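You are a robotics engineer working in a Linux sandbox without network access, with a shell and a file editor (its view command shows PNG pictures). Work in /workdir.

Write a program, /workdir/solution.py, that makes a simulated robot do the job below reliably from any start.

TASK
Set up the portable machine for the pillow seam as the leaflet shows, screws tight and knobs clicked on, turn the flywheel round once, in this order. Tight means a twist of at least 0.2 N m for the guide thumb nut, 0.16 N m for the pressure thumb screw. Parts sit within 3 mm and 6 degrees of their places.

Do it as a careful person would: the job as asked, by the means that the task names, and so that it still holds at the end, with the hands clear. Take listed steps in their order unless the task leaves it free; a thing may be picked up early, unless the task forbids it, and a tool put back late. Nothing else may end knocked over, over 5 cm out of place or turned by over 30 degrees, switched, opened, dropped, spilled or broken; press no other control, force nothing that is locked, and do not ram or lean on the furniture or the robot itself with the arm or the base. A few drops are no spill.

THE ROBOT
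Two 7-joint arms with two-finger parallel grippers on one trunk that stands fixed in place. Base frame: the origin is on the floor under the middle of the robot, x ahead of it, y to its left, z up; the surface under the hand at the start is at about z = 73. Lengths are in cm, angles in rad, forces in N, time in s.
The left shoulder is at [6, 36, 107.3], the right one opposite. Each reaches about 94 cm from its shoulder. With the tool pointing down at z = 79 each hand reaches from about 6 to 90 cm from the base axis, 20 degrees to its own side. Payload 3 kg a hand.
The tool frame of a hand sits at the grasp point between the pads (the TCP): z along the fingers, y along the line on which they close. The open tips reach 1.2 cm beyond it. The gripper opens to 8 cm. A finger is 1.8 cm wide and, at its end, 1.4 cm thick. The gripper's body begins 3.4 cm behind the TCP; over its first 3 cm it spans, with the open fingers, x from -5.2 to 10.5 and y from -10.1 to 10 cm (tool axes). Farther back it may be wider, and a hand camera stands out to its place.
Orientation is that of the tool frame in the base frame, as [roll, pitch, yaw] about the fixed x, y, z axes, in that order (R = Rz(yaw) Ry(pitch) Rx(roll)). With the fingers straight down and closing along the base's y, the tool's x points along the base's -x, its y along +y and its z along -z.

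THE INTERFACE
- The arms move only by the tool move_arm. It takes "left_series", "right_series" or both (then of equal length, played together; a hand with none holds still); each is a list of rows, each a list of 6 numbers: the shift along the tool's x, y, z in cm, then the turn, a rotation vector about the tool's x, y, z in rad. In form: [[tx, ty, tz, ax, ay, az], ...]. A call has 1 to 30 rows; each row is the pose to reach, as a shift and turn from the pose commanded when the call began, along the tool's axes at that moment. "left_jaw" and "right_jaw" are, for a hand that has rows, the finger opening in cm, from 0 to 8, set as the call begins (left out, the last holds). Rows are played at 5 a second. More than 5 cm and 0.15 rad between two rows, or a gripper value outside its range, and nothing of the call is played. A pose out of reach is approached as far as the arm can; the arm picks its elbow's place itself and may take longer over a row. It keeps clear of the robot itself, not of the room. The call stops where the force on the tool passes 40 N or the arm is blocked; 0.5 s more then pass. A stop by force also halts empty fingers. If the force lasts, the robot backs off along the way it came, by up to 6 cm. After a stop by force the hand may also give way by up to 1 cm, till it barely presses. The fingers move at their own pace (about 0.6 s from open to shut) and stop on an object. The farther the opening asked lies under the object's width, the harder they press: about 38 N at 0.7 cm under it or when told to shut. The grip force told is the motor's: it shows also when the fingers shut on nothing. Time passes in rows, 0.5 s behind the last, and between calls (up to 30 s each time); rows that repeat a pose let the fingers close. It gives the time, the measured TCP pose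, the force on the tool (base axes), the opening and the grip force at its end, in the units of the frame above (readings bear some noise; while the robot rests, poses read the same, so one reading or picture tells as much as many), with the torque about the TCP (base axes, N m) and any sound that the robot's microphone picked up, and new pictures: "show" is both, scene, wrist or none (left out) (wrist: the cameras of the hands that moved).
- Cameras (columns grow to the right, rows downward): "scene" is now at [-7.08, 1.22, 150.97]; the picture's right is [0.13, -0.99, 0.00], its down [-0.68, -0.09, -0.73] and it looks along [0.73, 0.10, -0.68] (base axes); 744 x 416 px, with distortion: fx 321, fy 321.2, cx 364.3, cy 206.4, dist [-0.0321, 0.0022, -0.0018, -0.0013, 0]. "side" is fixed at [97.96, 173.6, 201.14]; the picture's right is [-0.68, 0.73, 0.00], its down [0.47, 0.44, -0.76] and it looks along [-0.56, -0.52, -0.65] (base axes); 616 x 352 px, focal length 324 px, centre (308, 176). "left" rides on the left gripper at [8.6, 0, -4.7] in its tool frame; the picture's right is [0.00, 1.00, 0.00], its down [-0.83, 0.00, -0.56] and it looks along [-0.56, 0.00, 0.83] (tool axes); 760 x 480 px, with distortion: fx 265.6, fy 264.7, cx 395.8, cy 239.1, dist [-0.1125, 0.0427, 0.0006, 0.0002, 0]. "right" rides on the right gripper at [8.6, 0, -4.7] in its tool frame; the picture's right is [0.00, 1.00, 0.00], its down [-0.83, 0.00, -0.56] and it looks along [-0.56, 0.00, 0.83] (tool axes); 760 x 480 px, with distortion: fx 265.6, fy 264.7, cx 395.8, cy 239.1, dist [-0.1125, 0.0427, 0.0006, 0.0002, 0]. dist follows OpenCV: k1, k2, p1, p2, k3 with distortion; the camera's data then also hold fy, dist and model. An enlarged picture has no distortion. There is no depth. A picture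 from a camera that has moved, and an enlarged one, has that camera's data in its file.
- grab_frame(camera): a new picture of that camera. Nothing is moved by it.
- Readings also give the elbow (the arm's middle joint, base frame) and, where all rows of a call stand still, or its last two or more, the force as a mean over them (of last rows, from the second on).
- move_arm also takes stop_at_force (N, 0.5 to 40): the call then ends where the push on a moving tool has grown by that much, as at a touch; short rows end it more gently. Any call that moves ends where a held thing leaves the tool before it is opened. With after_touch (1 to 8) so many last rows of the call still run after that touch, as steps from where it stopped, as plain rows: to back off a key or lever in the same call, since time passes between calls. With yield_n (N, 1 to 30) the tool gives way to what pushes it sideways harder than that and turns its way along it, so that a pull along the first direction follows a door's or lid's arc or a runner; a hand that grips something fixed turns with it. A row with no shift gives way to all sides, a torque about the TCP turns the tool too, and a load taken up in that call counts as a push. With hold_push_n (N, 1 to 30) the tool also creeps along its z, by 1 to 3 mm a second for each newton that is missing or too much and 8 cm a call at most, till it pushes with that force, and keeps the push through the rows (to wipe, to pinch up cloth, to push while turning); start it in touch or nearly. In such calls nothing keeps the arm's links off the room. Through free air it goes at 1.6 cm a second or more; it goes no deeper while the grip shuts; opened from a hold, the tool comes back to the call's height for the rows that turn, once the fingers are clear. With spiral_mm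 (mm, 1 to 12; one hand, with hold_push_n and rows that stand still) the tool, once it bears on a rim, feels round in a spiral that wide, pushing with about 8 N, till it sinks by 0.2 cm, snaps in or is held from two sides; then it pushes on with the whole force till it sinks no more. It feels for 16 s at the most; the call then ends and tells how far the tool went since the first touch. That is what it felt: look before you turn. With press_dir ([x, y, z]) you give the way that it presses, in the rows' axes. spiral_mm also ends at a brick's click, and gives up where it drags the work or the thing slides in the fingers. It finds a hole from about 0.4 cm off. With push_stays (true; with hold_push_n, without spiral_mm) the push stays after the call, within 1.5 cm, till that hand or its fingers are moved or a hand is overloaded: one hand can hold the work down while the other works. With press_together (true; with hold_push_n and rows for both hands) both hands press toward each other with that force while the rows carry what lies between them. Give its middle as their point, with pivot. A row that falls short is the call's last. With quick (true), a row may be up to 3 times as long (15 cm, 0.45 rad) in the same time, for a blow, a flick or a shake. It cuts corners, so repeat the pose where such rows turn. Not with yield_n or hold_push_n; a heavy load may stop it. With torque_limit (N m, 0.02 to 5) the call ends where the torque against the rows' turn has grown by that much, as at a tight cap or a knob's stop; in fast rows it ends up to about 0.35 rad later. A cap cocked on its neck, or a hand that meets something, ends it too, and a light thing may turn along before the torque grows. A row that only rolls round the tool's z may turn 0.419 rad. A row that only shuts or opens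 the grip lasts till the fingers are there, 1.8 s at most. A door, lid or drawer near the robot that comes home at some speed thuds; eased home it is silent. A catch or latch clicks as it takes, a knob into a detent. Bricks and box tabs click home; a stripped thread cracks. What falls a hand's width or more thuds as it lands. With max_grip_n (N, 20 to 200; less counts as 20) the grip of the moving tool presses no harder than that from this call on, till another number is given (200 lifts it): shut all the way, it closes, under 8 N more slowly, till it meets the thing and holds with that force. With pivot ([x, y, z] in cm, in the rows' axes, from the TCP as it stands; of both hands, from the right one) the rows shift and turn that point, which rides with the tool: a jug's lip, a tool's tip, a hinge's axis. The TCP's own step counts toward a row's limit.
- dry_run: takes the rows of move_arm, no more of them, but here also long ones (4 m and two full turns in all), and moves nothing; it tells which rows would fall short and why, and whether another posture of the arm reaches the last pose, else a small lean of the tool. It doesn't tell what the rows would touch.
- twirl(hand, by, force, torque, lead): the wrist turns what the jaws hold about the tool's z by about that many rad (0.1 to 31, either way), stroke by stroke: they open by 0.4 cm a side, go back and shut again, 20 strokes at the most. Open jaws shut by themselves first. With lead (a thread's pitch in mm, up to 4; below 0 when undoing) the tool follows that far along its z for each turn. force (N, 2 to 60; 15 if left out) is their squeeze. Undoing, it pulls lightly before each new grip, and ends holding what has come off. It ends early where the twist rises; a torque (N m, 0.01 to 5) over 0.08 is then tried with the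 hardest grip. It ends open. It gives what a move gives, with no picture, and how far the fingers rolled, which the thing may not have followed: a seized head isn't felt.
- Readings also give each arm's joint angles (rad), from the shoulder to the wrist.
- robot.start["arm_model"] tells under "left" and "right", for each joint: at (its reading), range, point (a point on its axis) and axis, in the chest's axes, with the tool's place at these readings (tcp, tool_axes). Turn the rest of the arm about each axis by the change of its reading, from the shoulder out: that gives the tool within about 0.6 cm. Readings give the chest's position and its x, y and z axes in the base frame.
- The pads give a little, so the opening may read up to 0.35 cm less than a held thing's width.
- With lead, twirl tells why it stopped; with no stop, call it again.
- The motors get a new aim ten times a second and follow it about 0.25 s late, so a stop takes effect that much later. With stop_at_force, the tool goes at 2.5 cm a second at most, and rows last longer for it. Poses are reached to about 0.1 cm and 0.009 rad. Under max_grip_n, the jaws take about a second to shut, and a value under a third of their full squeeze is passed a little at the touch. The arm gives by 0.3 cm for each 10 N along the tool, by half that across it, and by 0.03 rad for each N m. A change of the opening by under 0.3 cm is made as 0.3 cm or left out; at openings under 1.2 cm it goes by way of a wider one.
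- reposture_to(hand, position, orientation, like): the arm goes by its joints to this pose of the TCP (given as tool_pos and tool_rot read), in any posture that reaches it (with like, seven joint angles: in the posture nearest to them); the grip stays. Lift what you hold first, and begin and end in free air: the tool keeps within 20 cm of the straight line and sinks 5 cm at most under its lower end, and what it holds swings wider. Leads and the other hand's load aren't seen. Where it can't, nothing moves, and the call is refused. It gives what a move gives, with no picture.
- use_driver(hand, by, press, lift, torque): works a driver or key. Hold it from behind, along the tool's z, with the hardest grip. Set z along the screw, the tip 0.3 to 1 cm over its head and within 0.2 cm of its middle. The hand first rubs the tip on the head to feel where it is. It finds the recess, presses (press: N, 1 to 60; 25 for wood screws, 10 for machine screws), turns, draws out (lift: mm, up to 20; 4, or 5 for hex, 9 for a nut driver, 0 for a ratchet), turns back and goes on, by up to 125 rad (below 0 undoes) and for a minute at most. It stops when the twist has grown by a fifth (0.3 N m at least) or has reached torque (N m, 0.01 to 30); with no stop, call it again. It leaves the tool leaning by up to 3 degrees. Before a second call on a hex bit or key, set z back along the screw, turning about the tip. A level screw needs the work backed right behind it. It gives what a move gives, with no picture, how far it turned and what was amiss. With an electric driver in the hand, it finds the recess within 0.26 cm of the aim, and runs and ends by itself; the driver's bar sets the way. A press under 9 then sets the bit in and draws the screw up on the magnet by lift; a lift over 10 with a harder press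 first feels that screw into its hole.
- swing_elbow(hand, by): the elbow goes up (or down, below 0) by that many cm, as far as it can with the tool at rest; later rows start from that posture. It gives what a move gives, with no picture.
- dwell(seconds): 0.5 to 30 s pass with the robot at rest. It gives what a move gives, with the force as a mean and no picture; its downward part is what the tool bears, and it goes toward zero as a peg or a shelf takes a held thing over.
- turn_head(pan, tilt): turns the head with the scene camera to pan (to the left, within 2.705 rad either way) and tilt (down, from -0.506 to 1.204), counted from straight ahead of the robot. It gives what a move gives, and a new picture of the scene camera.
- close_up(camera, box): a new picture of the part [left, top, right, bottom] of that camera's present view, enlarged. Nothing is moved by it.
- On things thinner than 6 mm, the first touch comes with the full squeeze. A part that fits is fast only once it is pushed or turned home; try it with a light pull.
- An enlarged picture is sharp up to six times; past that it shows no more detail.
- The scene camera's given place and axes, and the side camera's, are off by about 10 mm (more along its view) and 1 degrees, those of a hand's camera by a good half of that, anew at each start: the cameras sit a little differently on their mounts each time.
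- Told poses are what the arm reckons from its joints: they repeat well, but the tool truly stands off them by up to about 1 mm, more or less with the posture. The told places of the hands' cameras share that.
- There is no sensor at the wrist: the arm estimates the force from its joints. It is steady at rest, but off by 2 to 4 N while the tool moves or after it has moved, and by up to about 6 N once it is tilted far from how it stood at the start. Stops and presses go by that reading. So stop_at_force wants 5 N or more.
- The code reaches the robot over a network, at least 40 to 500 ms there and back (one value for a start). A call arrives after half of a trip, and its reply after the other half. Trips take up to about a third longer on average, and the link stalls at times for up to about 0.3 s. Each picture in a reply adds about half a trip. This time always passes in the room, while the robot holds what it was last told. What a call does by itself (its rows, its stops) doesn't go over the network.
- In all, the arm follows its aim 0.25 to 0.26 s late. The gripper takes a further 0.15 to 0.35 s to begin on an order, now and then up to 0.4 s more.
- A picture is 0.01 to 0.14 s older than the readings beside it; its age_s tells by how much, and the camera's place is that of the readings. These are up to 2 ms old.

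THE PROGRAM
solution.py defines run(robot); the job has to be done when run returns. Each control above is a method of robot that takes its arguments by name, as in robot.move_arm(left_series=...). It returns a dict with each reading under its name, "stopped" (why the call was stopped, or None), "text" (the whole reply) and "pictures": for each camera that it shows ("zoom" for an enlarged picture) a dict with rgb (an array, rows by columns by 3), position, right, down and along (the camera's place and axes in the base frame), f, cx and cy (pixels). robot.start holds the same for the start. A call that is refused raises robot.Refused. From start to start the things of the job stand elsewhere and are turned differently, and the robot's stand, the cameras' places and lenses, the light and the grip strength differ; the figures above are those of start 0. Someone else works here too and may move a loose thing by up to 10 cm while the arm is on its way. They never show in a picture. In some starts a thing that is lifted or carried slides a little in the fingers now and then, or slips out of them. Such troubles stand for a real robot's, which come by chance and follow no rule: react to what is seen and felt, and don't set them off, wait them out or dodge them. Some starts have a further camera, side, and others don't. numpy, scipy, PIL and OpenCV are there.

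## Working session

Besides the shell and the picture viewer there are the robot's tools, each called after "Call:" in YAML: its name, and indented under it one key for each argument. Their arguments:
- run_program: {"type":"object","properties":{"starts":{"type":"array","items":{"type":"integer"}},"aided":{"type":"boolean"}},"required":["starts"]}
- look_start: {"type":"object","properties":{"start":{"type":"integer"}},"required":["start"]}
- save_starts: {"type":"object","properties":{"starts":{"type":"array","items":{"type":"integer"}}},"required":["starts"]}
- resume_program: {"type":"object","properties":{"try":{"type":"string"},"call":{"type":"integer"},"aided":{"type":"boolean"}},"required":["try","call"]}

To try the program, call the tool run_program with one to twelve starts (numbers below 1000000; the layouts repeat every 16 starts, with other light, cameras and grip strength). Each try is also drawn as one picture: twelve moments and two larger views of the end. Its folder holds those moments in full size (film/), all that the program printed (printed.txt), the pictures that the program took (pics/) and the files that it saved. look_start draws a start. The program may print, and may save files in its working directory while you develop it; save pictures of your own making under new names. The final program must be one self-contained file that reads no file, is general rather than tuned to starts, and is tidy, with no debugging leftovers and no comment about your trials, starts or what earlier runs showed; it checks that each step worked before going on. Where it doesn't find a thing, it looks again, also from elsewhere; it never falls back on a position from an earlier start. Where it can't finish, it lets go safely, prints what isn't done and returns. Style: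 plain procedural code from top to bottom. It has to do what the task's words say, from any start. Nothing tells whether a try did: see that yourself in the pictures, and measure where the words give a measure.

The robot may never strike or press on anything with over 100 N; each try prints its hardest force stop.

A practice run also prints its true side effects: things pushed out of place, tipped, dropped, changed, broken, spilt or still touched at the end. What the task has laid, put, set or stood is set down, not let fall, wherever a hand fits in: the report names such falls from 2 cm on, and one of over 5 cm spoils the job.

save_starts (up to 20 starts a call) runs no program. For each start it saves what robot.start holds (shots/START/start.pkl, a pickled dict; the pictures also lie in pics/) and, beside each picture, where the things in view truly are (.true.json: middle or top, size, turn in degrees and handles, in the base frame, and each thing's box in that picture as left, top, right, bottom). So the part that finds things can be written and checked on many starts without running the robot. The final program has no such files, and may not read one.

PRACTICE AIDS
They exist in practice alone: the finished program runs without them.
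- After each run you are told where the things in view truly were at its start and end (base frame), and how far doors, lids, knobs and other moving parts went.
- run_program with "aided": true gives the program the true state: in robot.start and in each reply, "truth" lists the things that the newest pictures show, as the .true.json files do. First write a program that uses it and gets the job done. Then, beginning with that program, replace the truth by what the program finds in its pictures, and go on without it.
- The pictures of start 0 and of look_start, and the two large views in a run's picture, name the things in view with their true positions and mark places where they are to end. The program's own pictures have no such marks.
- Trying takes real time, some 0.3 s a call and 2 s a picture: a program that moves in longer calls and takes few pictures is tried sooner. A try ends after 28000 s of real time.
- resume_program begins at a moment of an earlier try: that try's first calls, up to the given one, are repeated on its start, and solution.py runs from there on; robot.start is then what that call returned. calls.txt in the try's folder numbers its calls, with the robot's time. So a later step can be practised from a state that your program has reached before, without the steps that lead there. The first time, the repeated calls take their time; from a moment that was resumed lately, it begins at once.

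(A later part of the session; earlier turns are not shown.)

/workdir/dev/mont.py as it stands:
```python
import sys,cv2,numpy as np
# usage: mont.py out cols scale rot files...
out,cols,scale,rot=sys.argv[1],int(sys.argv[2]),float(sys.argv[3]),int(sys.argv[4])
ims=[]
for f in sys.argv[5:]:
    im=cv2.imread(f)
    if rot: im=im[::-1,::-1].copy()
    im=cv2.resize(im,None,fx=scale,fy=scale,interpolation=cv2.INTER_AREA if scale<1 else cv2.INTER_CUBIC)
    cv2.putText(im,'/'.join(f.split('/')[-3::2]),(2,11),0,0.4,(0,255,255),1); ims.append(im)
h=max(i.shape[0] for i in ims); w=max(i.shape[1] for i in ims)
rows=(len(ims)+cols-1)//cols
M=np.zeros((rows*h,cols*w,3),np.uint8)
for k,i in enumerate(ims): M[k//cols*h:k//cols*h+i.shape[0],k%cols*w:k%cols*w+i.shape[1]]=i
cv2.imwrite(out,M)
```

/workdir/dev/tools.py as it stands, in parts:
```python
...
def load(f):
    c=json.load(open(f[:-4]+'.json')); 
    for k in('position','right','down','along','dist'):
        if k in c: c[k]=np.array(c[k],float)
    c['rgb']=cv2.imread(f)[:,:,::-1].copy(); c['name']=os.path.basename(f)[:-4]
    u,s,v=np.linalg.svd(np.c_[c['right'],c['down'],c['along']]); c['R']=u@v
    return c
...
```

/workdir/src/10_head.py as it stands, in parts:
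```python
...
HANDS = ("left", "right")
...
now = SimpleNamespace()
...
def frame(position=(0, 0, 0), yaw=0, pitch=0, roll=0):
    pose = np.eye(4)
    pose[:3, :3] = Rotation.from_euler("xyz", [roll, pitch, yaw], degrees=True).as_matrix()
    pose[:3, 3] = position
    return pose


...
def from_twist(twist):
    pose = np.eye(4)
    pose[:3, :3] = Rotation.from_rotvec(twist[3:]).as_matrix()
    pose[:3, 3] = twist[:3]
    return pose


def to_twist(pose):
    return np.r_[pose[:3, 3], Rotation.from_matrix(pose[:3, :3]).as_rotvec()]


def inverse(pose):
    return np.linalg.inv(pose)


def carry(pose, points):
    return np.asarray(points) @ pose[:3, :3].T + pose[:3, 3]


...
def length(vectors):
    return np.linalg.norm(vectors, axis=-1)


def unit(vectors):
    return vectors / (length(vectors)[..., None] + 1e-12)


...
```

View /workdir/pics/a.png

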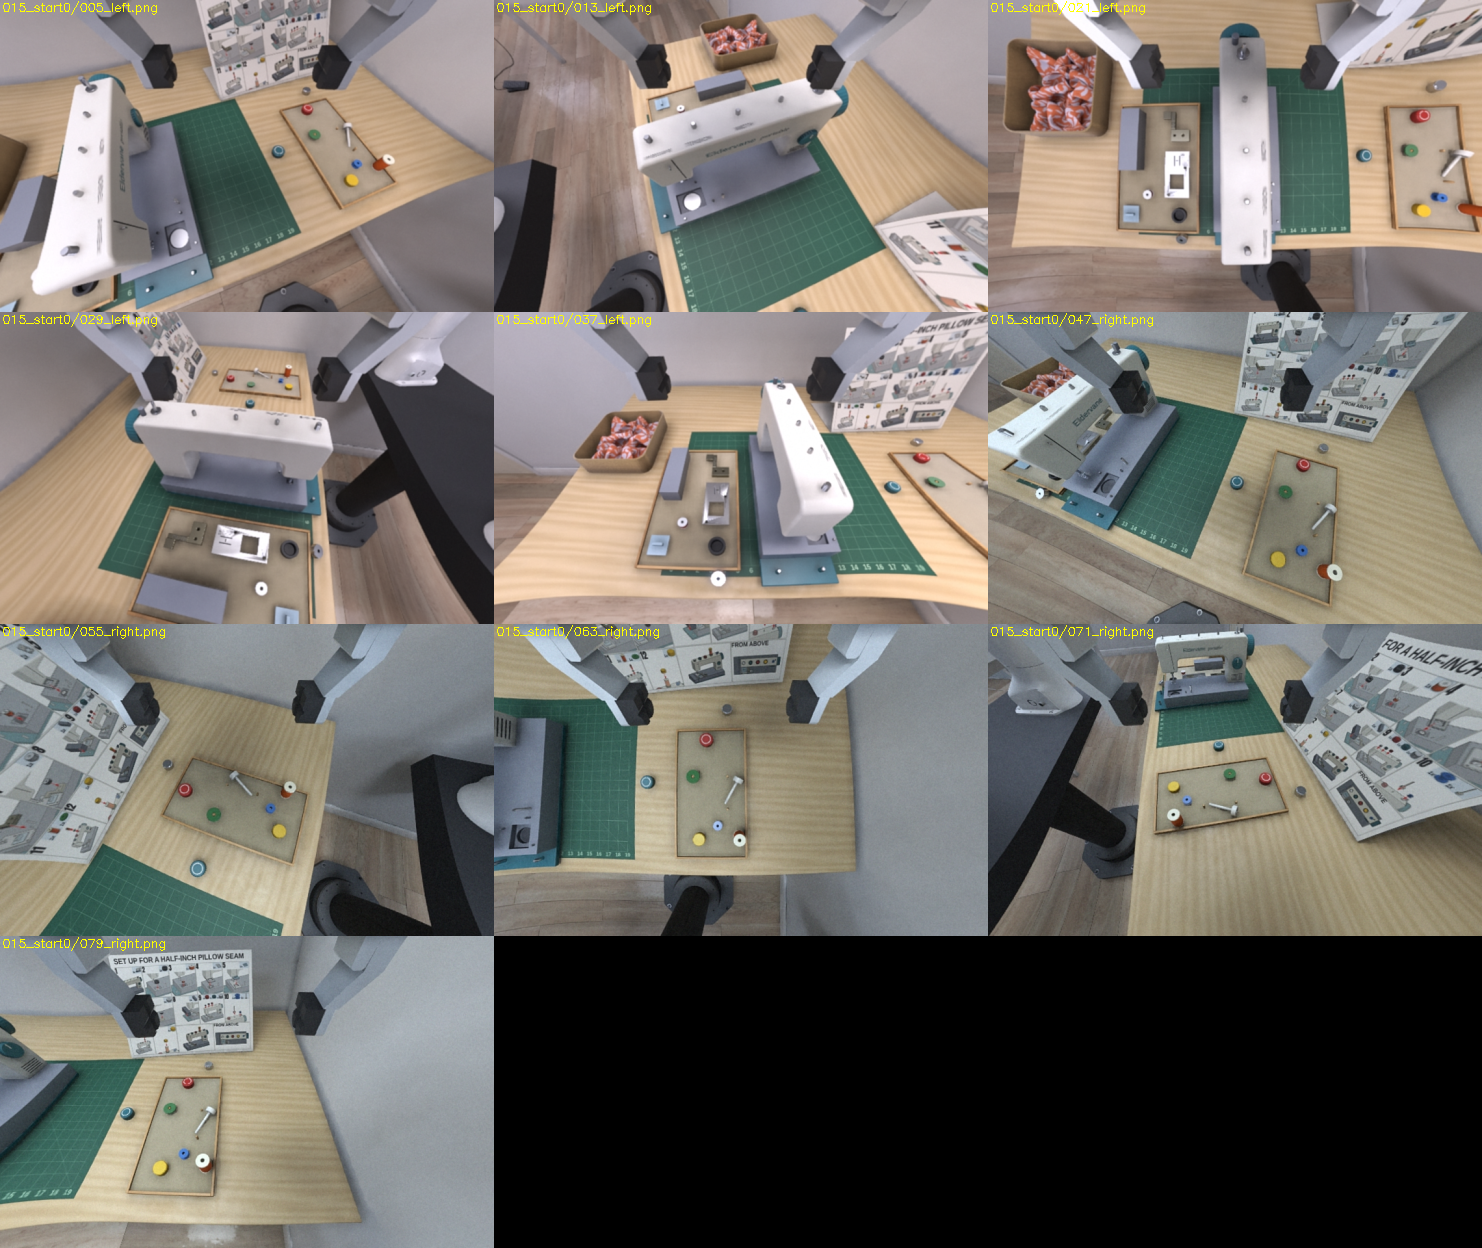

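Call:
run_program:
  starts: [1,3,6,9,10,13]
  aided: true

```text
start 1: the program ran to its end; ended at 57 s after 75 calls; force stops 0; side effects: none; picture: runs/016_start1/film.png
truly, at the start (base frame, cm): portable machine middle [70.9, -2.7, 84.2], turned 179.0 degrees; bobbin case middle [56.8, 23.0, 74.4], turned -90.0 degrees; wound bobbin middle [74.7, 27.8, 74.3], turned 35.0 degrees; throat plate middle [66.3, 23.5, 74.7], turned -90.0 degrees; bobbin cover middle [56.8, 34.7, 74.5], turned -90.0 degrees; half-inch edge guide middle [87.8, 19.9, 73.6], turned -162.0 degrees; bed extension middle [74.2, 34.0, 75.6], turned -90.0 degrees; spool felt middle [71.8, -33.5, 74.7], turned -90.0 degrees; top spool middle [74.4, -39.8, 75.9], turned 3.0 degrees; spare bobbin middle [75.4, -47.4, 73.6], turned 73.0 degrees; guide thumb nut middle [63.6, 33.2, 74.4], turned 37.0 degrees; pressure thumb screw middle [87.5, -36.3, 73.8], turned -93.0 degrees; tension knob middle [69.4, -23.5, 73.8], turned -76.0 degrees; width knob middle [85.5, -24.8, 73.8], turned -168.0 degrees; spool holder pin middle [68.5, -43.7, 74.7], turned -135.0 degrees; spool cap middle [57.3, -36.0, 74.3], turned -82.0 degrees
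truly, at the end (base frame, cm): portable machine middle [70.9, -2.7, 84.2], turned 179.0 degrees; bobbin case middle [56.8, 23.0, 74.4], turned -90.0 degrees; wound bobbin middle [74.7, 27.8, 74.3], turned 35.0 degrees; throat plate middle [66.3, 23.5, 74.7], turned -90.0 degrees; bobbin cover middle [56.8, 34.7, 74.5], turned -90.0 degrees; half-inch edge guide middle [87.8, 19.9, 73.6], turned -162.0 degrees; bed extension middle [74.2, 34.0, 75.6], turned -90.0 degrees; spool felt middle [71.8, -33.5, 74.7], turned -90.0 degrees; top spool middle [74.4, -39.8, 75.9], turned 3.0 degrees; spare bobbin middle [75.4, -47.4, 73.6], turned 73.0 degrees; guide thumb nut middle [63.6, 33.2, 74.4], turned 37.0 degrees; pressure thumb screw middle [87.5, -36.3, 73.8], turned -93.0 degrees; tension knob middle [69.4, -23.5, 73.8], turned -76.0 degrees; width knob middle [85.5, -24.8, 73.8], turned -168.0 degrees; spool holder pin middle [68.5, -43.7, 74.7], turned -135.0 degrees; spool cap middle [57.3, -36.0, 74.3], turned -82.0 degrees
dict_keys(['stopped', 'text', '2.31 times; it has an f, cx and cy of its own', 'truth', 'pictures'])
(479, 760, 3)

start 3: the program ran to its end; ended at 55 s after 75 calls; force stops 0; side effects: none; picture: runs/016_start3/film.png
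truly, at the start (base frame, cm): portable machine middle [64.1, 16.4, 84.2], turned 116.0 degrees; bobbin case middle [46.3, 40.8, 74.4], turned 94.0 degrees; wound bobbin middle [44.4, 50.0, 74.3], turned 50.0 degrees; throat plate middle [56.3, 43.5, 74.7], turned -90.0 degrees; bobbin cover middle [46.8, 54.7, 74.5], turned -90.0 degrees; half-inch edge guide middle [67.6, 44.0, 74.3], turned -90.0 degrees; bed extension middle [63.7, 52.7, 75.6], turned 93.0 degrees; spool felt middle [61.8, -13.5, 74.7], turned -90.0 degrees; top spool middle [57.4, -20.8, 75.9], turned -124.0 degrees; spare bobbin middle [62.2, -17.9, 74.3], turned 179.0 degrees; guide thumb nut middle [52.5, 53.5, 74.4], turned -90.0 degrees; pressure thumb screw middle [76.8, -14.7, 73.8], turned -150.0 degrees; tension knob middle [48.6, -15.8, 74.5], turned -132.0 degrees; width knob middle [67.2, -18.8, 74.5], turned 78.0 degrees; spool holder pin middle [61.8, -21.5, 77.1], turned -90.0 degrees; spool cap middle [54.5, -14.9, 74.3], turned -102.0 degrees
truly, at the end (base frame, cm): portable machine middle [64.1, 16.4, 84.2], turned 116.0 degrees; bobbin case middle [46.3, 40.8, 74.4], turned 94.0 degrees; wound bobbin middle [44.4, 50.0, 74.3], turned 50.0 degrees; throat plate middle [56.3, 43.5, 74.7], turned -90.0 degrees; bobbin cover middle [46.8, 54.7, 74.5], turned -90.0 degrees; half-inch edge guide middle [67.6, 44.0, 74.3], turned -90.0 degrees; bed extension middle [63.7, 52.7, 75.6], turned 93.0 degrees; spool felt middle [61.8, -13.5, 74.7], turned -90.0 degrees; top spool middle [57.4, -20.8, 75.9], turned -124.0 degrees; spare bobbin middle [62.2, -17.9, 74.3], turned 179.0 degrees; guide thumb nut middle [52.5, 53.5, 74.4], turned -90.0 degrees; pressure thumb screw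 middle [76.8, -14.7, 73.8], turned -150.0 degrees; tension knob middle [48.6, -15.8, 74.5], turned -132.0 degrees; width knob middle [67.2, -18.8, 74.5], turned 78.0 degrees; spool holder pin middle [61.8, -21.5, 77.1], turned -90.0 degrees; spool cap middle [54.5, -14.9, 74.3], turned -102.0 degrees
dict_keys(['stopped', 'text', '2.31 times; it has an f, cx and cy of its own', 'truth', 'pictures'])
(479, 760, 3)

start 6: the program ran to its end; ended at 52 s after 75 calls; force stops 0; side effects: none; picture: runs/016_start6/film.png
truly, at the start (base frame, cm): portable machine middle [69.2, 0.6, 84.2], turned 53.0 degrees; bobbin case middle [56.8, 28.0, 74.4], turned -90.0 degrees; wound bobbin middle [56.8, 34.0, 74.3], turned -90.0 degrees; throat plate middle [66.3, 28.5, 74.7], turned -90.0 degrees; bobbin cover middle [56.8, 39.7, 74.5], turned -90.0 degrees; half-inch edge guide middle [77.9, 28.2, 74.3], turned 132.0 degrees; bed extension middle [74.2, 39.0, 75.6], turned -90.0 degrees; spool felt middle [71.8, -28.5, 74.7], turned -90.0 degrees; top spool middle [65.4, -34.9, 75.9], turned 163.0 degrees; spare bobbin middle [52.4, -42.2, 73.6], turned 116.0 degrees; guide thumb nut middle [62.5, 36.9, 74.4], turned 22.0 degrees; pressure thumb screw middle [76.8, -33.5, 74.5], turned -18.0 degrees; tension knob middle [56.8, -28.5, 74.5], turned -90.0 degrees; width knob middle [86.1, -26.5, 73.8], turned -16.0 degrees; spool holder pin middle [57.6, -40.0, 74.6], turned -109.0 degrees; spool cap middle [66.3, -28.3, 74.3], turned -21.0 degrees
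truly, at the end (base frame, cm): portable machine middle [69.2, 0.6, 84.2], turned 53.0 degrees; bobbin case middle [56.8, 28.0, 74.4], turned -90.0 degrees; wound bobbin middle [56.8, 34.0, 74.3], turned -90.0 degrees; throat plate middle [66.3, 28.5, 74.7], turned -90.0 degrees; bobbin cover middle [56.8, 39.7, 74.5], turned -90.0 degrees; half-inch edge guide middle [77.9, 28.2, 74.3], turned 132.0 degrees; bed extension middle [74.2, 39.0, 75.6], turned -90.0 degrees; spool felt middle [71.8, -28.5, 74.7], turned -90.0 degrees; top spool middle [65.4, -34.9, 75.9], turned 163.0 degrees; spare bobbin middle [52.4, -42.2, 73.6], turned 116.0 degrees; guide thumb nut middle [62.5, 36.9, 74.4], turned 22.0 degrees; pressure thumb screw middle [76.8, -33.5, 74.5], turned -18.0 degrees; tension knob middle [56.8, -28.5, 74.5], turned -90.0 degrees; width knob middle [86.1, -26.5, 73.8], turned -16.0 degrees; spool holder pin middle [57.6, -40.0, 74.6], turned -109.0 degrees; spool cap middle [66.3, -28.3, 74.3], turned -21.0 degrees
dict_keys(['stopped', 'text', '2.31 times; it has an f, cx and cy of its own', 'truth', 'pictures'])
(479, 760, 3)

start 9: the program ran to its end; ended at 83 s after 75 calls; force stops 0; side effects: none; picture: runs/016_start9/film.png
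truly, at the start (base frame, cm): portable machine middle [77.0, 11.1, 84.2], turned 171.0 degrees; bobbin case middle [60.9, 32.9, 74.4], turned -89.0 degrees; wound bobbin middle [62.0, 39.1, 74.3], turned 85.0 degrees; throat plate middle [70.4, 33.6, 74.7], turned -89.0 degrees; bobbin cover middle [60.6, 44.5, 74.5], turned -89.0 degrees; half-inch edge guide middle [81.7, 34.3, 74.3], turned -89.0 degrees; bed extension middle [78.0, 44.3, 75.6], turned -89.0 degrees; spool felt middle [76.8, -23.5, 74.7], turned -90.0 degrees; top spool middle [69.2, -31.5, 75.9], turned -90.0 degrees; spare bobbin middle [61.8, -31.5, 74.3], turned -90.0 degrees; guide thumb nut middle [66.3, 43.5, 74.4], turned -89.0 degrees; pressure thumb screw middle [83.6, -26.4, 74.5], turned -165.0 degrees; tension knob middle [58.7, -13.1, 73.8], turned -95.0 degrees; width knob middle [90.7, -18.8, 73.8], turned -50.0 degrees; spool holder pin middle [74.9, -28.9, 74.5], turned 9.0 degrees; spool cap middle [75.5, -15.0, 73.6], turned -92.0 degrees
truly, at the end (base frame, cm): portable machine middle [77.0, 11.1, 84.2], turned 171.0 degrees; bobbin case middle [60.9, 32.9, 74.4], turned -89.0 degrees; wound bobbin middle [62.0, 39.1, 74.3], turned 85.0 degrees; throat plate middle [70.4, 33.6, 74.7], turned -89.0 degrees; bobbin cover middle [60.6, 44.5, 74.5], turned -89.0 degrees; half-inch edge guide middle [81.7, 34.3, 74.3], turned -89.0 degrees; bed extension middle [78.0, 44.3, 75.6], turned -89.0 degrees; spool felt middle [76.8, -23.5, 74.7], turned -90.0 degrees; top spool middle [69.2, -31.5, 75.9], turned -90.0 degrees; spare bobbin middle [61.8, -31.5, 74.3], turned -90.0 degrees; guide thumb nut middle [66.3, 43.5, 74.4], turned -89.0 degrees; pressure thumb screw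 middle [83.6, -26.4, 74.5], turned -165.0 degrees; tension knob middle [58.7, -13.1, 73.8], turned -95.0 degrees; width knob middle [90.7, -18.8, 73.8], turned -50.0 degrees; spool holder pin middle [74.9, -28.9, 74.5], turned 9.0 degrees; spool cap middle [75.5, -15.0, 73.6], turned -92.0 degrees
dict_keys(['stopped', 'text', '2.31 times; it has an f, cx and cy of its own', 'truth', 'pictures'])
(479, 760, 3)

start 10: the program ran to its end; ended at 63 s after 75 calls; force stops 0; side effects: none; picture: runs/016_start10/film.png
truly, at the start (base frame, cm): portable machine middle [59.0, 1.4, 84.2], turned -8.0 degrees; bobbin case middle [46.8, 28.0, 74.4], turned -90.0 degrees; wound bobbin middle [50.1, 34.5, 74.3], turned -108.0 degrees; throat plate middle [56.3, 28.5, 74.7], turned -90.0 degrees; bobbin cover middle [46.8, 39.7, 74.5], turned -90.0 degrees; half-inch edge guide middle [81.6, 20.0, 73.6], turned -67.0 degrees; bed extension middle [64.2, 39.0, 75.6], turned -90.0 degrees; spool felt middle [63.3, -29.2, 74.7], turned -91.0 degrees; top spool middle [53.1, -38.6, 75.9], turned 126.0 degrees; spare bobbin middle [48.2, -37.0, 74.3], turned -91.0 degrees; guide thumb nut middle [52.5, 38.5, 74.4], turned -90.0 degrees; pressure thumb screw middle [76.6, -37.9, 73.8], turned 163.0 degrees; tension knob middle [47.9, -21.6, 73.8], turned -9.0 degrees; width knob middle [74.3, -20.3, 73.8], turned -58.0 degrees; spool holder pin middle [62.3, -38.6, 74.5], turned -82.0 degrees; spool cap middle [48.6, -16.0, 73.6], turned 37.0 degrees
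truly, at the end (base frame, cm): portable machine middle [59.0, 1.4, 84.2], turned -8.0 degrees; bobbin case middle [46.8, 28.0, 74.4], turned -90.0 degrees; wound bobbin middle [50.1, 34.5, 74.3], turned -108.0 degrees; throat plate middle [56.3, 28.5, 74.7], turned -90.0 degrees; bobbin cover middle [46.8, 39.7, 74.5], turned -90.0 degrees; half-inch edge guide middle [81.6, 20.0, 73.6], turned -67.0 degrees; bed extension middle [64.2, 39.0, 75.6], turned -90.0 degrees; spool felt middle [63.3, -29.2, 74.7], turned -91.0 degrees; top spool middle [53.1, -38.6, 75.9], turned 126.0 degrees; spare bobbin middle [48.2, -37.0, 74.3], turned -91.0 degrees; guide thumb nut middle [52.5, 38.5, 74.4], turned -90.0 degrees; pressure thumb screw middle [76.6, -37.9, 73.8], turned 163.0 degrees; tension knob middle [47.9, -21.6, 73.8], turned -9.0 degrees; width knob middle [74.3, -20.3, 73.8], turned -58.0 degrees; spool holder pin middle [62.3, -38.6, 74.5], turned -82.0 degrees; spool cap middle [48.6, -16.0, 73.6], turned 37.0 degrees
dict_keys(['stopped', 'text', '2.31 times; it has an f, cx and cy of its own', 'truth', 'pictures'])
(479, 760, 3)

start 13: the program ran to its end; ended at 71 s after 75 calls; force stops 0; side effects: none; picture: runs/016_start13/film.png
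truly, at the start (base frame, cm): portable machine middle [53.3, -4.9, 84.2], turned 128.0 degrees; bobbin case middle [41.9, 21.2, 74.4], turned -105.0 degrees; wound bobbin middle [46.8, 16.1, 73.6], turned -7.0 degrees; throat plate middle [51.3, 23.5, 74.7], turned -90.0 degrees; bobbin cover middle [48.6, 30.3, 74.5], turned -100.0 degrees; half-inch edge guide middle [65.3, 24.9, 74.3], turned -46.0 degrees; bed extension middle [59.2, 34.0, 75.6], turned -90.0 degrees; spool felt middle [56.8, -33.5, 74.7], turned -90.0 degrees; top spool middle [50.3, -44.2, 75.9], turned 86.0 degrees; spare bobbin middle [36.1, -40.0, 73.6], turned -92.0 degrees; guide thumb nut middle [42.1, 29.5, 74.4], turned 128.0 degrees; pressure thumb screw middle [71.5, -30.7, 73.8], turned -146.0 degrees; tension knob middle [41.8, -33.5, 74.5], turned -90.0 degrees; width knob middle [64.8, -31.6, 74.5], turned -10.0 degrees; spool holder pin middle [41.8, -41.8, 74.5], turned 104.0 degrees; spool cap middle [51.8, -34.8, 74.3], turned -13.0 degrees
truly, at the end (base frame, cm): portable machine middle [53.3, -4.9, 84.2], turned 128.0 degrees; bobbin case middle [41.9, 21.2, 74.4], turned -105.0 degrees; wound bobbin middle [46.8, 16.1, 73.6], turned -7.0 degrees; throat plate middle [51.3, 23.5, 74.7], turned -90.0 degrees; bobbin cover middle [48.6, 30.3, 74.5], turned -100.0 degrees; half-inch edge guide middle [65.3, 24.9, 74.3], turned -46.0 degrees; bed extension middle [59.2, 34.0, 75.6], turned -90.0 degrees; spool felt middle [56.8, -33.5, 74.7], turned -90.0 degrees; top spool middle [50.3, -44.2, 75.9], turned 86.0 degrees; spare bobbin middle [36.1, -40.0, 73.6], turned -92.0 degrees; guide thumb nut middle [42.1, 29.5, 74.4], turned 128.0 degrees; pressure thumb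 screw middle [71.5, -30.7, 73.8], turned -146.0 degrees; tension knob middle [41.8, -33.5, 74.5], turned -90.0 degrees; width knob middle [64.8, -31.6, 74.5], turned -10.0 degrees; spool holder pin middle [41.8, -41.8, 74.5], turned 104.0 degrees; spool cap middle [51.8, -34.8, 74.3], turned -13.0 degrees
dict_keys(['stopped', 'text', '2.31 times; it has an f, cx and cy of its own', 'truth', 'pictures'])
(479, 760, 3)
```

```bash
cd /workdir; cat runs/015_start0/pics/006_zoom.json; echo; cat runs/015_start0/pics/005_left.json; echo; python3 - <<'E'
import pickle
d=pickle.load(open('/workdir/shots/5/start.pkl','rb'))
print({k:v for k,v in d['pictures']['left'].items() if k!='rgb'})
E
python3 dev/mont.py pics/a.png 4 0.5 1 runs/006_start5/pics/0{03,04,05,06,07,08,12,13,14,15,16,17,29,30,32,33}_zoom.png;  python3 dev/mont.py pics/b.png 4 0.5 1 runs/006_start5/pics/0{40,41,42,43,44,45,46,49,50,52,53,54,55,56,63,64}_zoom.png
```

```text
{"position": [48.34, 14.75, 111.43], "right": [0.3385, 0.941, 0.0014], "down": [0.8187, -0.2953, 0.4925], "along": [0.4638, -0.1656, -0.8703], "f": 599.5, "cx": 752.8, "cy": 586.0, "age_s": 0.116}
{"position": [48.34, 14.75, 111.44], "right": [0.3385, 0.941, 0.0015], "down": [0.8187, -0.2953, 0.4925], "along": [0.4638, -0.1656, -0.8703], "f": 265.6, "cx": 395.8, "cy": 239.1, "fy": 264.7, "dist": [-0.1125, 0.0427, 0.0006, 0.0002, 0], "model": "radial", "age_s": 0.129}
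{'position': array([ 49.62,  23.47, 116.59]), 'right': array([-9.e-04,  1.e+00, -5.e-04]), 'down': array([0.8271, 0.001 , 0.562 ]), 'along': array([ 5.620e-01,  1.000e-04, -8.271e-01]), 'f': 265.6, 'cx': 395.8, 'cy': 239.1, 'fy': 264.7, 'dist': array([-0.1125,  0.0427,  0.0006,  0.0002,  0.    ]), 'model': 'radial', 'age_s': 0.016}
```

View /workdir/pics/a.png

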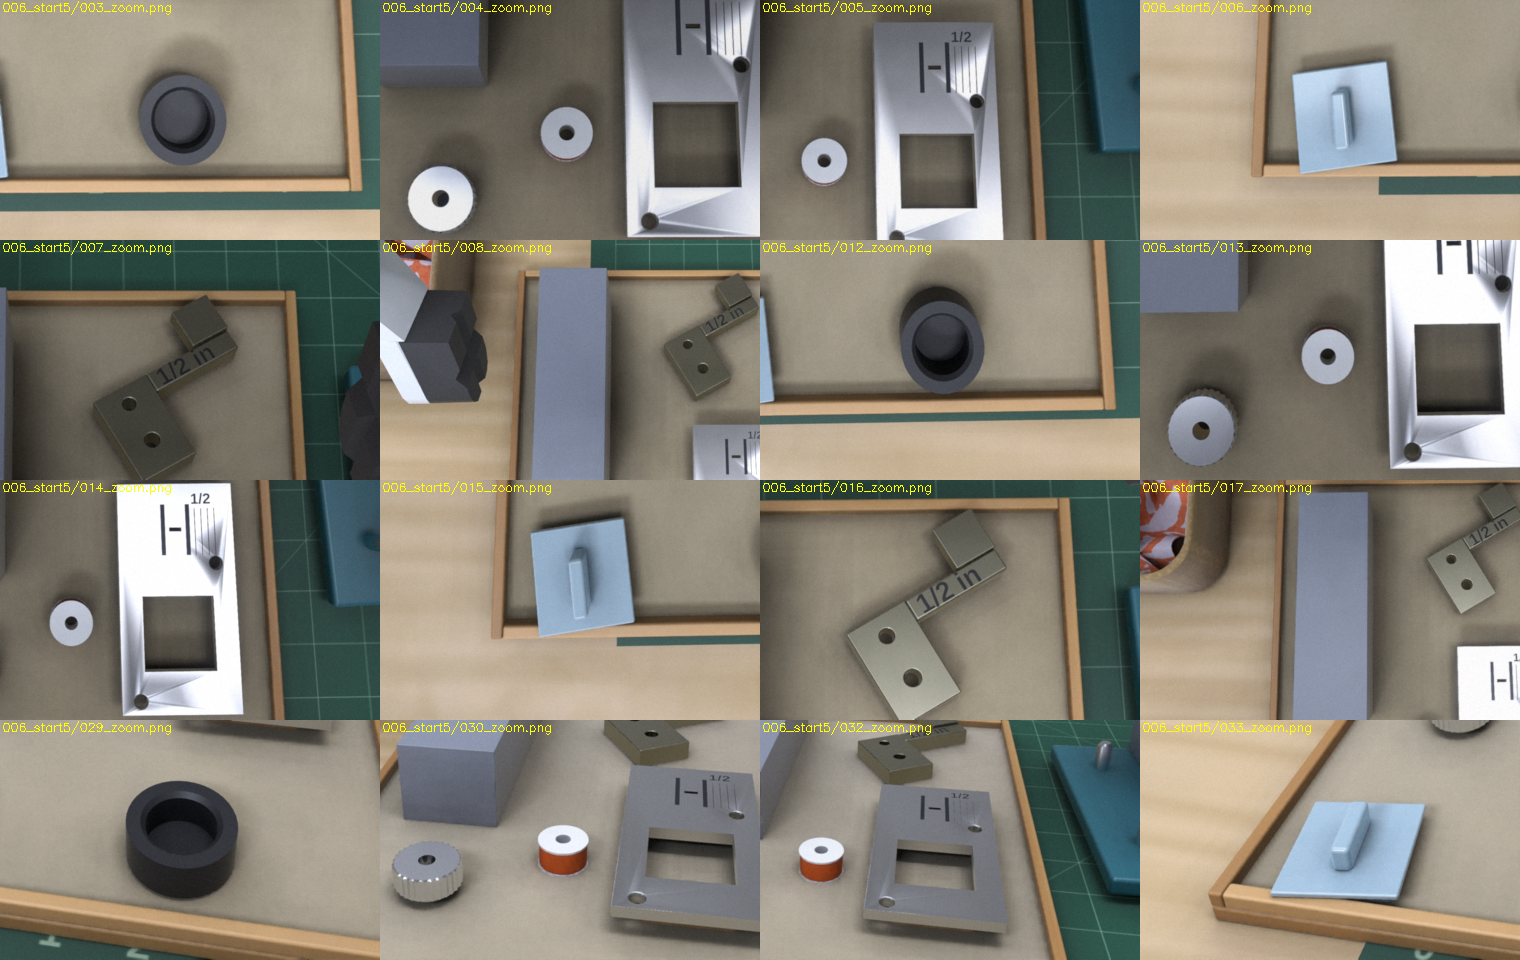

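View /workdir/pics/b.png

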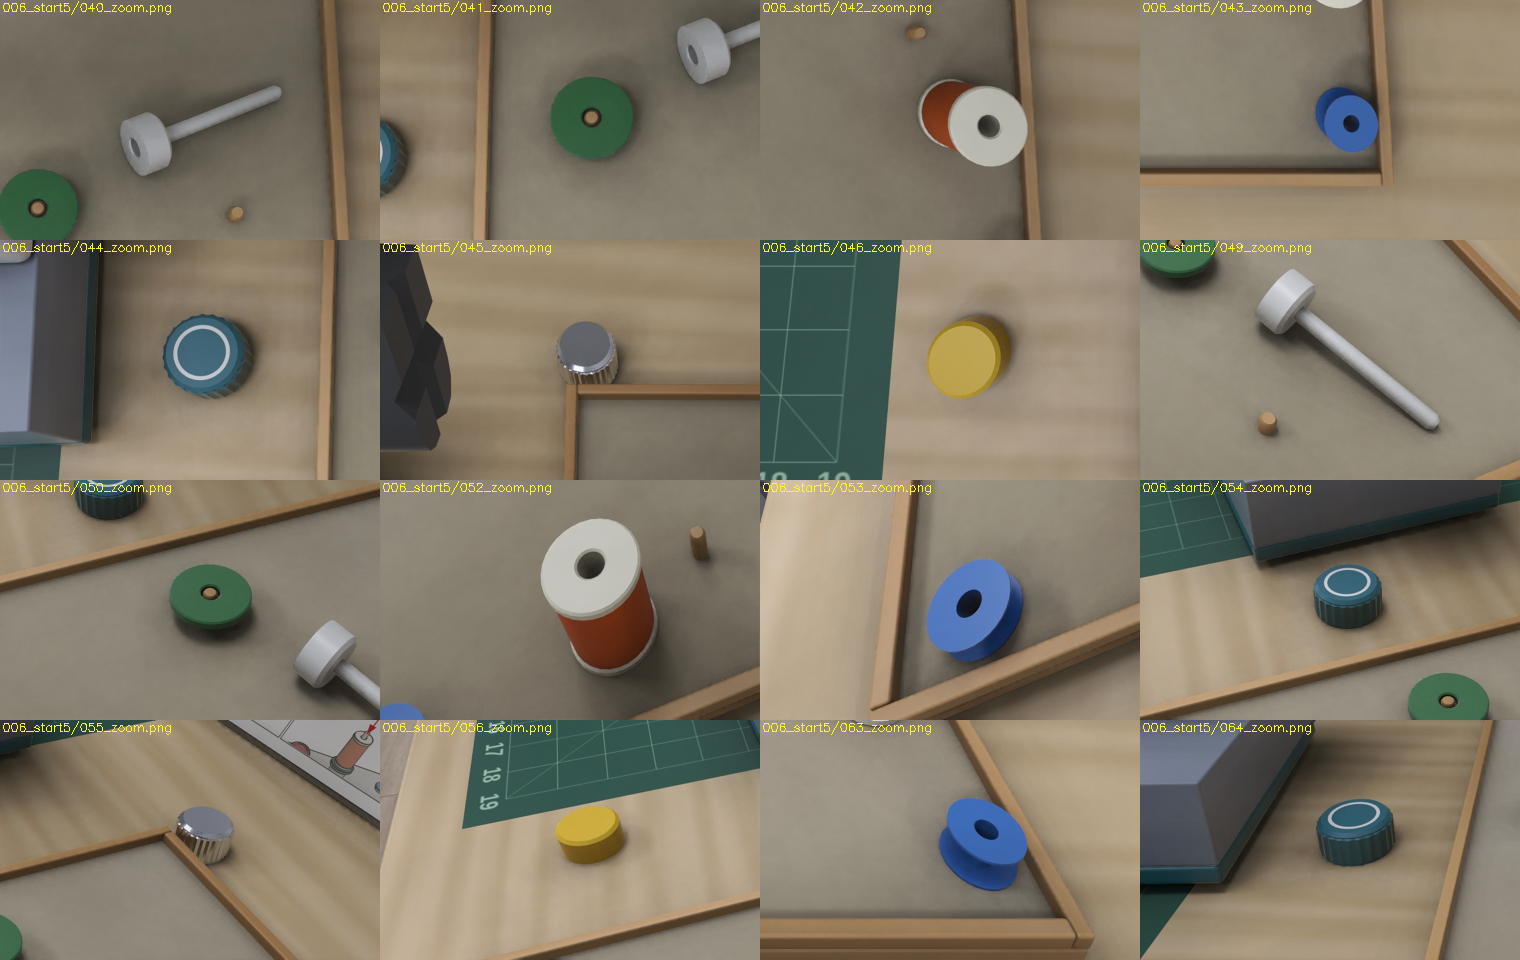

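```bash
cd /workdir && cat > src/30_camera.py <<'E'
# ---------------------------------------------------------------- cameras

def make_view(picture, hand, tool_pose, opening):
    """A picture without distortion, with its camera and the hand as they stood."""
    lens = np.array([[picture["f"], 0, picture["cx"]],
                     [0, picture.get("fy", picture["f"]), picture["cy"]], [0, 0, 1]])
    image = picture["rgb"]
    if "dist" in picture:
        image = cv2.undistort(image, lens, np.array(picture["dist"]))
    told = frame(picture["position"])
    told[:3, :3] = Rotation.from_matrix(np.c_[picture["right"], picture["down"], picture["along"]]).as_matrix()
    return SimpleNamespace(image=image, lens=lens, told=told, hand=hand, tool=tool_pose, opening=opening)


def camera_of(view):
    return view.told @ now.mount_error[view.hand]


def project(view, points):
    seen = carry(inverse(camera_of(view)), points) @ view.lens.T
    return seen[..., :2] / np.maximum(seen[..., 2:], 1e-3)


def sample(image, pixels):
    """Image values at an array of pixel places; zero outside the image."""
    flat = np.clip(pixels, -9, 9999).reshape(-1, 2).astype(np.float32)
    table = np.resize(flat, (len(flat) // 1000 + 1, 1000, 2))
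    values = cv2.remap(image, table, None, cv2.INTER_LINEAR).reshape((-1,) + image.shape[2:])
    return values[:len(flat)].reshape(pixels.shape[:-1] + image.shape[2:])


def matched_rays(stations):
    """Pairs of rays to the same spot. A station is a list of views from one place."""
    sift, features, pairs = cv2.SIFT_create(1200, contrastThreshold=0.02), [], []
    for views in stations:
        rays, looks = [], []
        for view in views:
            spots, look = sift.detectAndCompute(cv2.cvtColor(view.image, cv2.COLOR_RGB2GRAY), None)
            if spots:
                pixels = np.array([(spot.pt[0] - 0.25, spot.pt[1] - 0.25, 1) for spot in spots])
                rays.append(unit(pixels @ np.linalg.inv(view.lens).T))
                looks.append(look)
        features.append((views[0].told, np.vstack(rays), np.vstack(looks)))
    for (told_a, rays_a, looks_a), (told_b, rays_b, looks_b) in combinations(features, 2):
        found = [best for best, second in cv2.BFMatcher().knnMatch(looks_a, looks_b, k=2)
                 if best.distance < 0.75 * second.distance]
        a, b = rays_a[[m.queryIdx for m in found]], rays_b[[m.trainIdx for m in found]]
        moving = length(a - b) > 0.01
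        pairs.append((told_a, told_b, a[moving], b[moving]))
    return pairs


def meet_rays(pairs, mount_error):
    """By what angle each pair of rays misses each other, and where they come closest."""
    misses, spots = [], []
    for told_a, told_b, a, b in pairs:
        first, second = told_a @ mount_error, told_b @ mount_error
        a, b, base = a @ first[:3, :3].T, b @ second[:3, :3].T, second[:3, 3] - first[:3, 3]
        across = np.cross(a, b)
        far_a, far_b = (np.sum(np.cross(base, ray) * across, 1) / length(across) ** 2 for ray in (b, a))
        sound = (np.minimum(far_a, far_b) > 8) & (np.maximum(far_a, far_b) < 90) & (length(across) > 0.15)
        misses.append(np.where(sound, unit(across) @ base / np.hypot(far_a, far_b), 1))
        spots.append(first[:3, 3] + a * far_a[:, None])
    return np.concatenate(misses), np.vstack(spots)


def calibrate(hand, stations):
    """Finds how the camera sits on its mount, and returns the spots that it saw in the room."""
    pairs, twist = matched_rays(stations), np.zeros(6)
    for tolerance in (0.01, 0.003, 0.001, 0.0005):
        twist = least_squares(lambda t: meet_rays(pairs, from_twist(t))[0], twist, loss="arctan",
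                              f_scale=2 * tolerance, x_scale=[1, 1, 1, 0.03, 0.03, 0.03], max_nfev=40).x
    misses, spots = meet_rays(pairs, from_twist(twist))
    now.mount_error[hand] = from_twist(twist)
    return spots[abs(misses) < 0.0015]


E
cat > dev/lib.py <<'E'
import glob,json,pickle,os,sys,time
for f in sorted(glob.glob('/workdir/src/*.py')): exec(compile(open(f).read(),f,'exec'))
np.set_printoptions(precision=3,suppress=True,linewidth=170)
now.mount_error={h:np.eye(4) for h in HANDS}
MOUNT=np.eye(4); MOUNT[:3,:3]=np.c_[[0,1,0],[-.8271,0,-.562],[-.562,0,.8271]]; MOUNT[:3,3]=[8.35,0,-4.55]
def loadpic(f):
    c=json.load(open(f[:-4]+'.json')); c['rgb']=cv2.imread(f)[:,:,::-1].copy(); return c
def loadview(f,hand,tl=None,opening=8,mount=MOUNT):
    v=make_view(loadpic(f),hand,tl,opening); v.file=f
    if tl is None: v.tool=v.told@inverse(mount)
    return v
def load_survey(d):
    log=pickle.load(open(d+'/log.pkl','rb'))[0]
    fs=[f for f in sorted(glob.glob(d+'/pics/*.png')) if '/000_' not in f]
    return [[loadview(f,h,t) for f in fs[5*i:5*i+5]] for i,(h,t) in enumerate(log)]
SURVEYS={0:'runs/015_start0',**{s:'runs/016_start%d'%s for s in(1,3,6,9,10,13)}}
AB={'portable machine':'machine','bobbin case':'case','wound bobbin':'bobbin','throat plate':'plate','bobbin cover':'cover','half-inch edge guide':'guide','guide thumb nut':'nut','bed extension':'extension','width knob':'width knob','tension knob':'tension knob','pressure thumb screw':'screw','spare bobbin':'spare bobbin','spool holder pin':'pin','spool felt':'felt','top spool':'spool','spool cap':'cap'}
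def truth(s):
    th={}
    for f in glob.glob(f'/workdir/shots/{s%16}/pics/*.true.json'):
        for t in json.load(open(f))['things']: th[AB[t['name']]]=t
    return th
def montage(ims,cols,out='/workdir/pics/a.png'):
    h=max(i.shape[0] for i in ims); w=max(i.shape[1] for i in ims)
    M=np.zeros((-(-len(ims)//cols)*h,cols*w,3),np.uint8)
    for k,i in enumerate(ims): M[k//cols*h:k//cols*h+i.shape[0],k%cols*w:k%cols*w+i.shape[1]]=np.clip(i,0,255)
    cv2.imwrite(out,M[:,:,::-1])
E
cat > dev/t_cal.py <<'E'
exec(open('dev/lib.py').read())
cal={}
for s,d in SURVEYS.items():
    st=load_survey(d); cl=[]
    for h,S in(('left',st[:5]),('right',st[5:])):
        t=time.time(); c0=calibrate(h,[v[:1] for v in S]); m0=to_twist(now.mount_error[h])
        c=calibrate(h,[v[1:] for v in S]); m=to_twist(now.mount_error[h]); cl.append(c)
        z=c[abs(c[:,2]-73)<.4,2]
        print(s,h,len(c0),len(c),m[:3],np.degrees(m[3:]),'full-tiles',(m0-m)[:3],np.degrees(m0-m)[3:],'z %.2f %.2f %d'%(np.median(z),z.std(),len(z)),(inverse(S[0][0].tool)@camera_of(S[0][0]))[:3,3],'%.0fs'%(time.time()-t))
    cal[s]=(dict(now.mount_error),np.vstack(cl))
pickle.dump(cal,open('dev/cal.pkl','wb'))
E
python3 dev/t_cal.py
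```

```text
0 left 254 421 [ 0.437 -0.47   0.244] [ 0.188  0.239 -0.155] full-tiles [ 0.004  0.08  -0.036] [0.023 0.06  0.013] z 72.88 0.08 202 [ 8.82   0.5   -4.276] 2s
0 right 673 478 [-0.749  0.136 -0.09 ] [0.055 0.503 0.283] full-tiles [ 0.142 -0.029  0.023] [-0.072 -0.083  0.031] z 73.10 0.11 98 [ 8.595 -0.77  -4.925] 2s
1 left 132 316 [ 0.116  0.295 -1.428] [-0.229  0.005 -0.207] full-tiles [-0.05   0.022  0.146] [-0.059  0.166 -0.129] z 73.06 0.07 98 [ 9.111  0.186 -5.999] 2s
1 right 647 505 [-0.35  -0.37  -1.772] [0.118 0.159 0.392] full-tiles [0.071 0.021 0.058] [-0.002  0.003 -0.014] z 73.03 0.08 232 [ 9.621 -0.494 -5.617] 2s
3 left 234 464 [ 0.2   -0.2   -1.148] [ 0.373 -0.278  0.652] full-tiles [ 0.019  0.03  -0.003] [-0.024  0.031  0.025] z 73.06 0.08 245 [ 9.486  0.388 -5.552] 2s
3 right 1071 1098 [ 0.732 -0.41  -1.456] [-0.348  0.246  0.362] full-tiles [ 0.001 -0.044  0.117] [-0.051  0.082 -0.074] z 73.01 0.13 118 [ 9.739  0.557 -5.703] 2s
6 left 151 290 [ 0.179  0.055 -0.875] [-0.191  0.336  0.013] full-tiles [ 0.018  0.138 -0.005] [0.071 0.07  0.001] z 73.09 0.08 167 [ 9.022  0.295 -5.535] 2s
6 right 623 1030 [ 0.053  0.141 -0.241] [-0.215 -0.711  0.109] full-tiles [ 0.011 -0.008  0.028] [-0.054  0.044  0.002] z 73.05 0.08 366 [ 8.703  0.006 -5.006] 3s
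9 left 67 370 [-0.119 -0.191  1.152] [-0.244  0.367 -0.14 ] full-tiles [-0.15  -0.148  0.137] [-0.202  0.275 -0.101] z 73.02 0.07 242 [ 8.16  -0.143 -3.645] 3s
9 right 347 520 [-0.273  0.115 -0.523] [-0.428  0.069  0.385] full-tiles [-0.014 -0.006 -0.028] [-0.068  0.068 -0.013] z 73.11 0.10 299 [ 8.704 -0.292 -5.26 ] 3s
10 left 170 293 [-0.088  0.284  0.111] [ 0.225 -0.347 -0.288] full-tiles [-0.038  0.064  0.068] [-0.005  0.159 -0.08 ] z 73.06 0.09 80 [ 8.263  0.059 -4.787] 2s
10 right 852 816 [-0.373  0.345 -0.603] [-0.223 -0.468 -0.651] full-tiles [ 0.109  0.112 -0.164] [-0.067 -0.078  0.09 ] z 72.85 0.14 80 [ 8.708 -0.465 -5.407] 2s
13 left 148 673 [-0.133 -0.224 -0.303] [-0.661  0.25   0.093] full-tiles [0.03  0.114 0.009] [ 0.032  0.047 -0.011] z 73.04 0.13 67 [ 8.84  -0.018 -4.913] 3s
13 right 986 1060 [-0.004 -0.15  -0.105] [0.077 0.233 0.57 ] full-tiles [0.089 0.022 0.06 ] [-0.019 -0.029  0.031] z 72.98 0.11 83 [ 8.871 -0.051 -4.742] 2s
```

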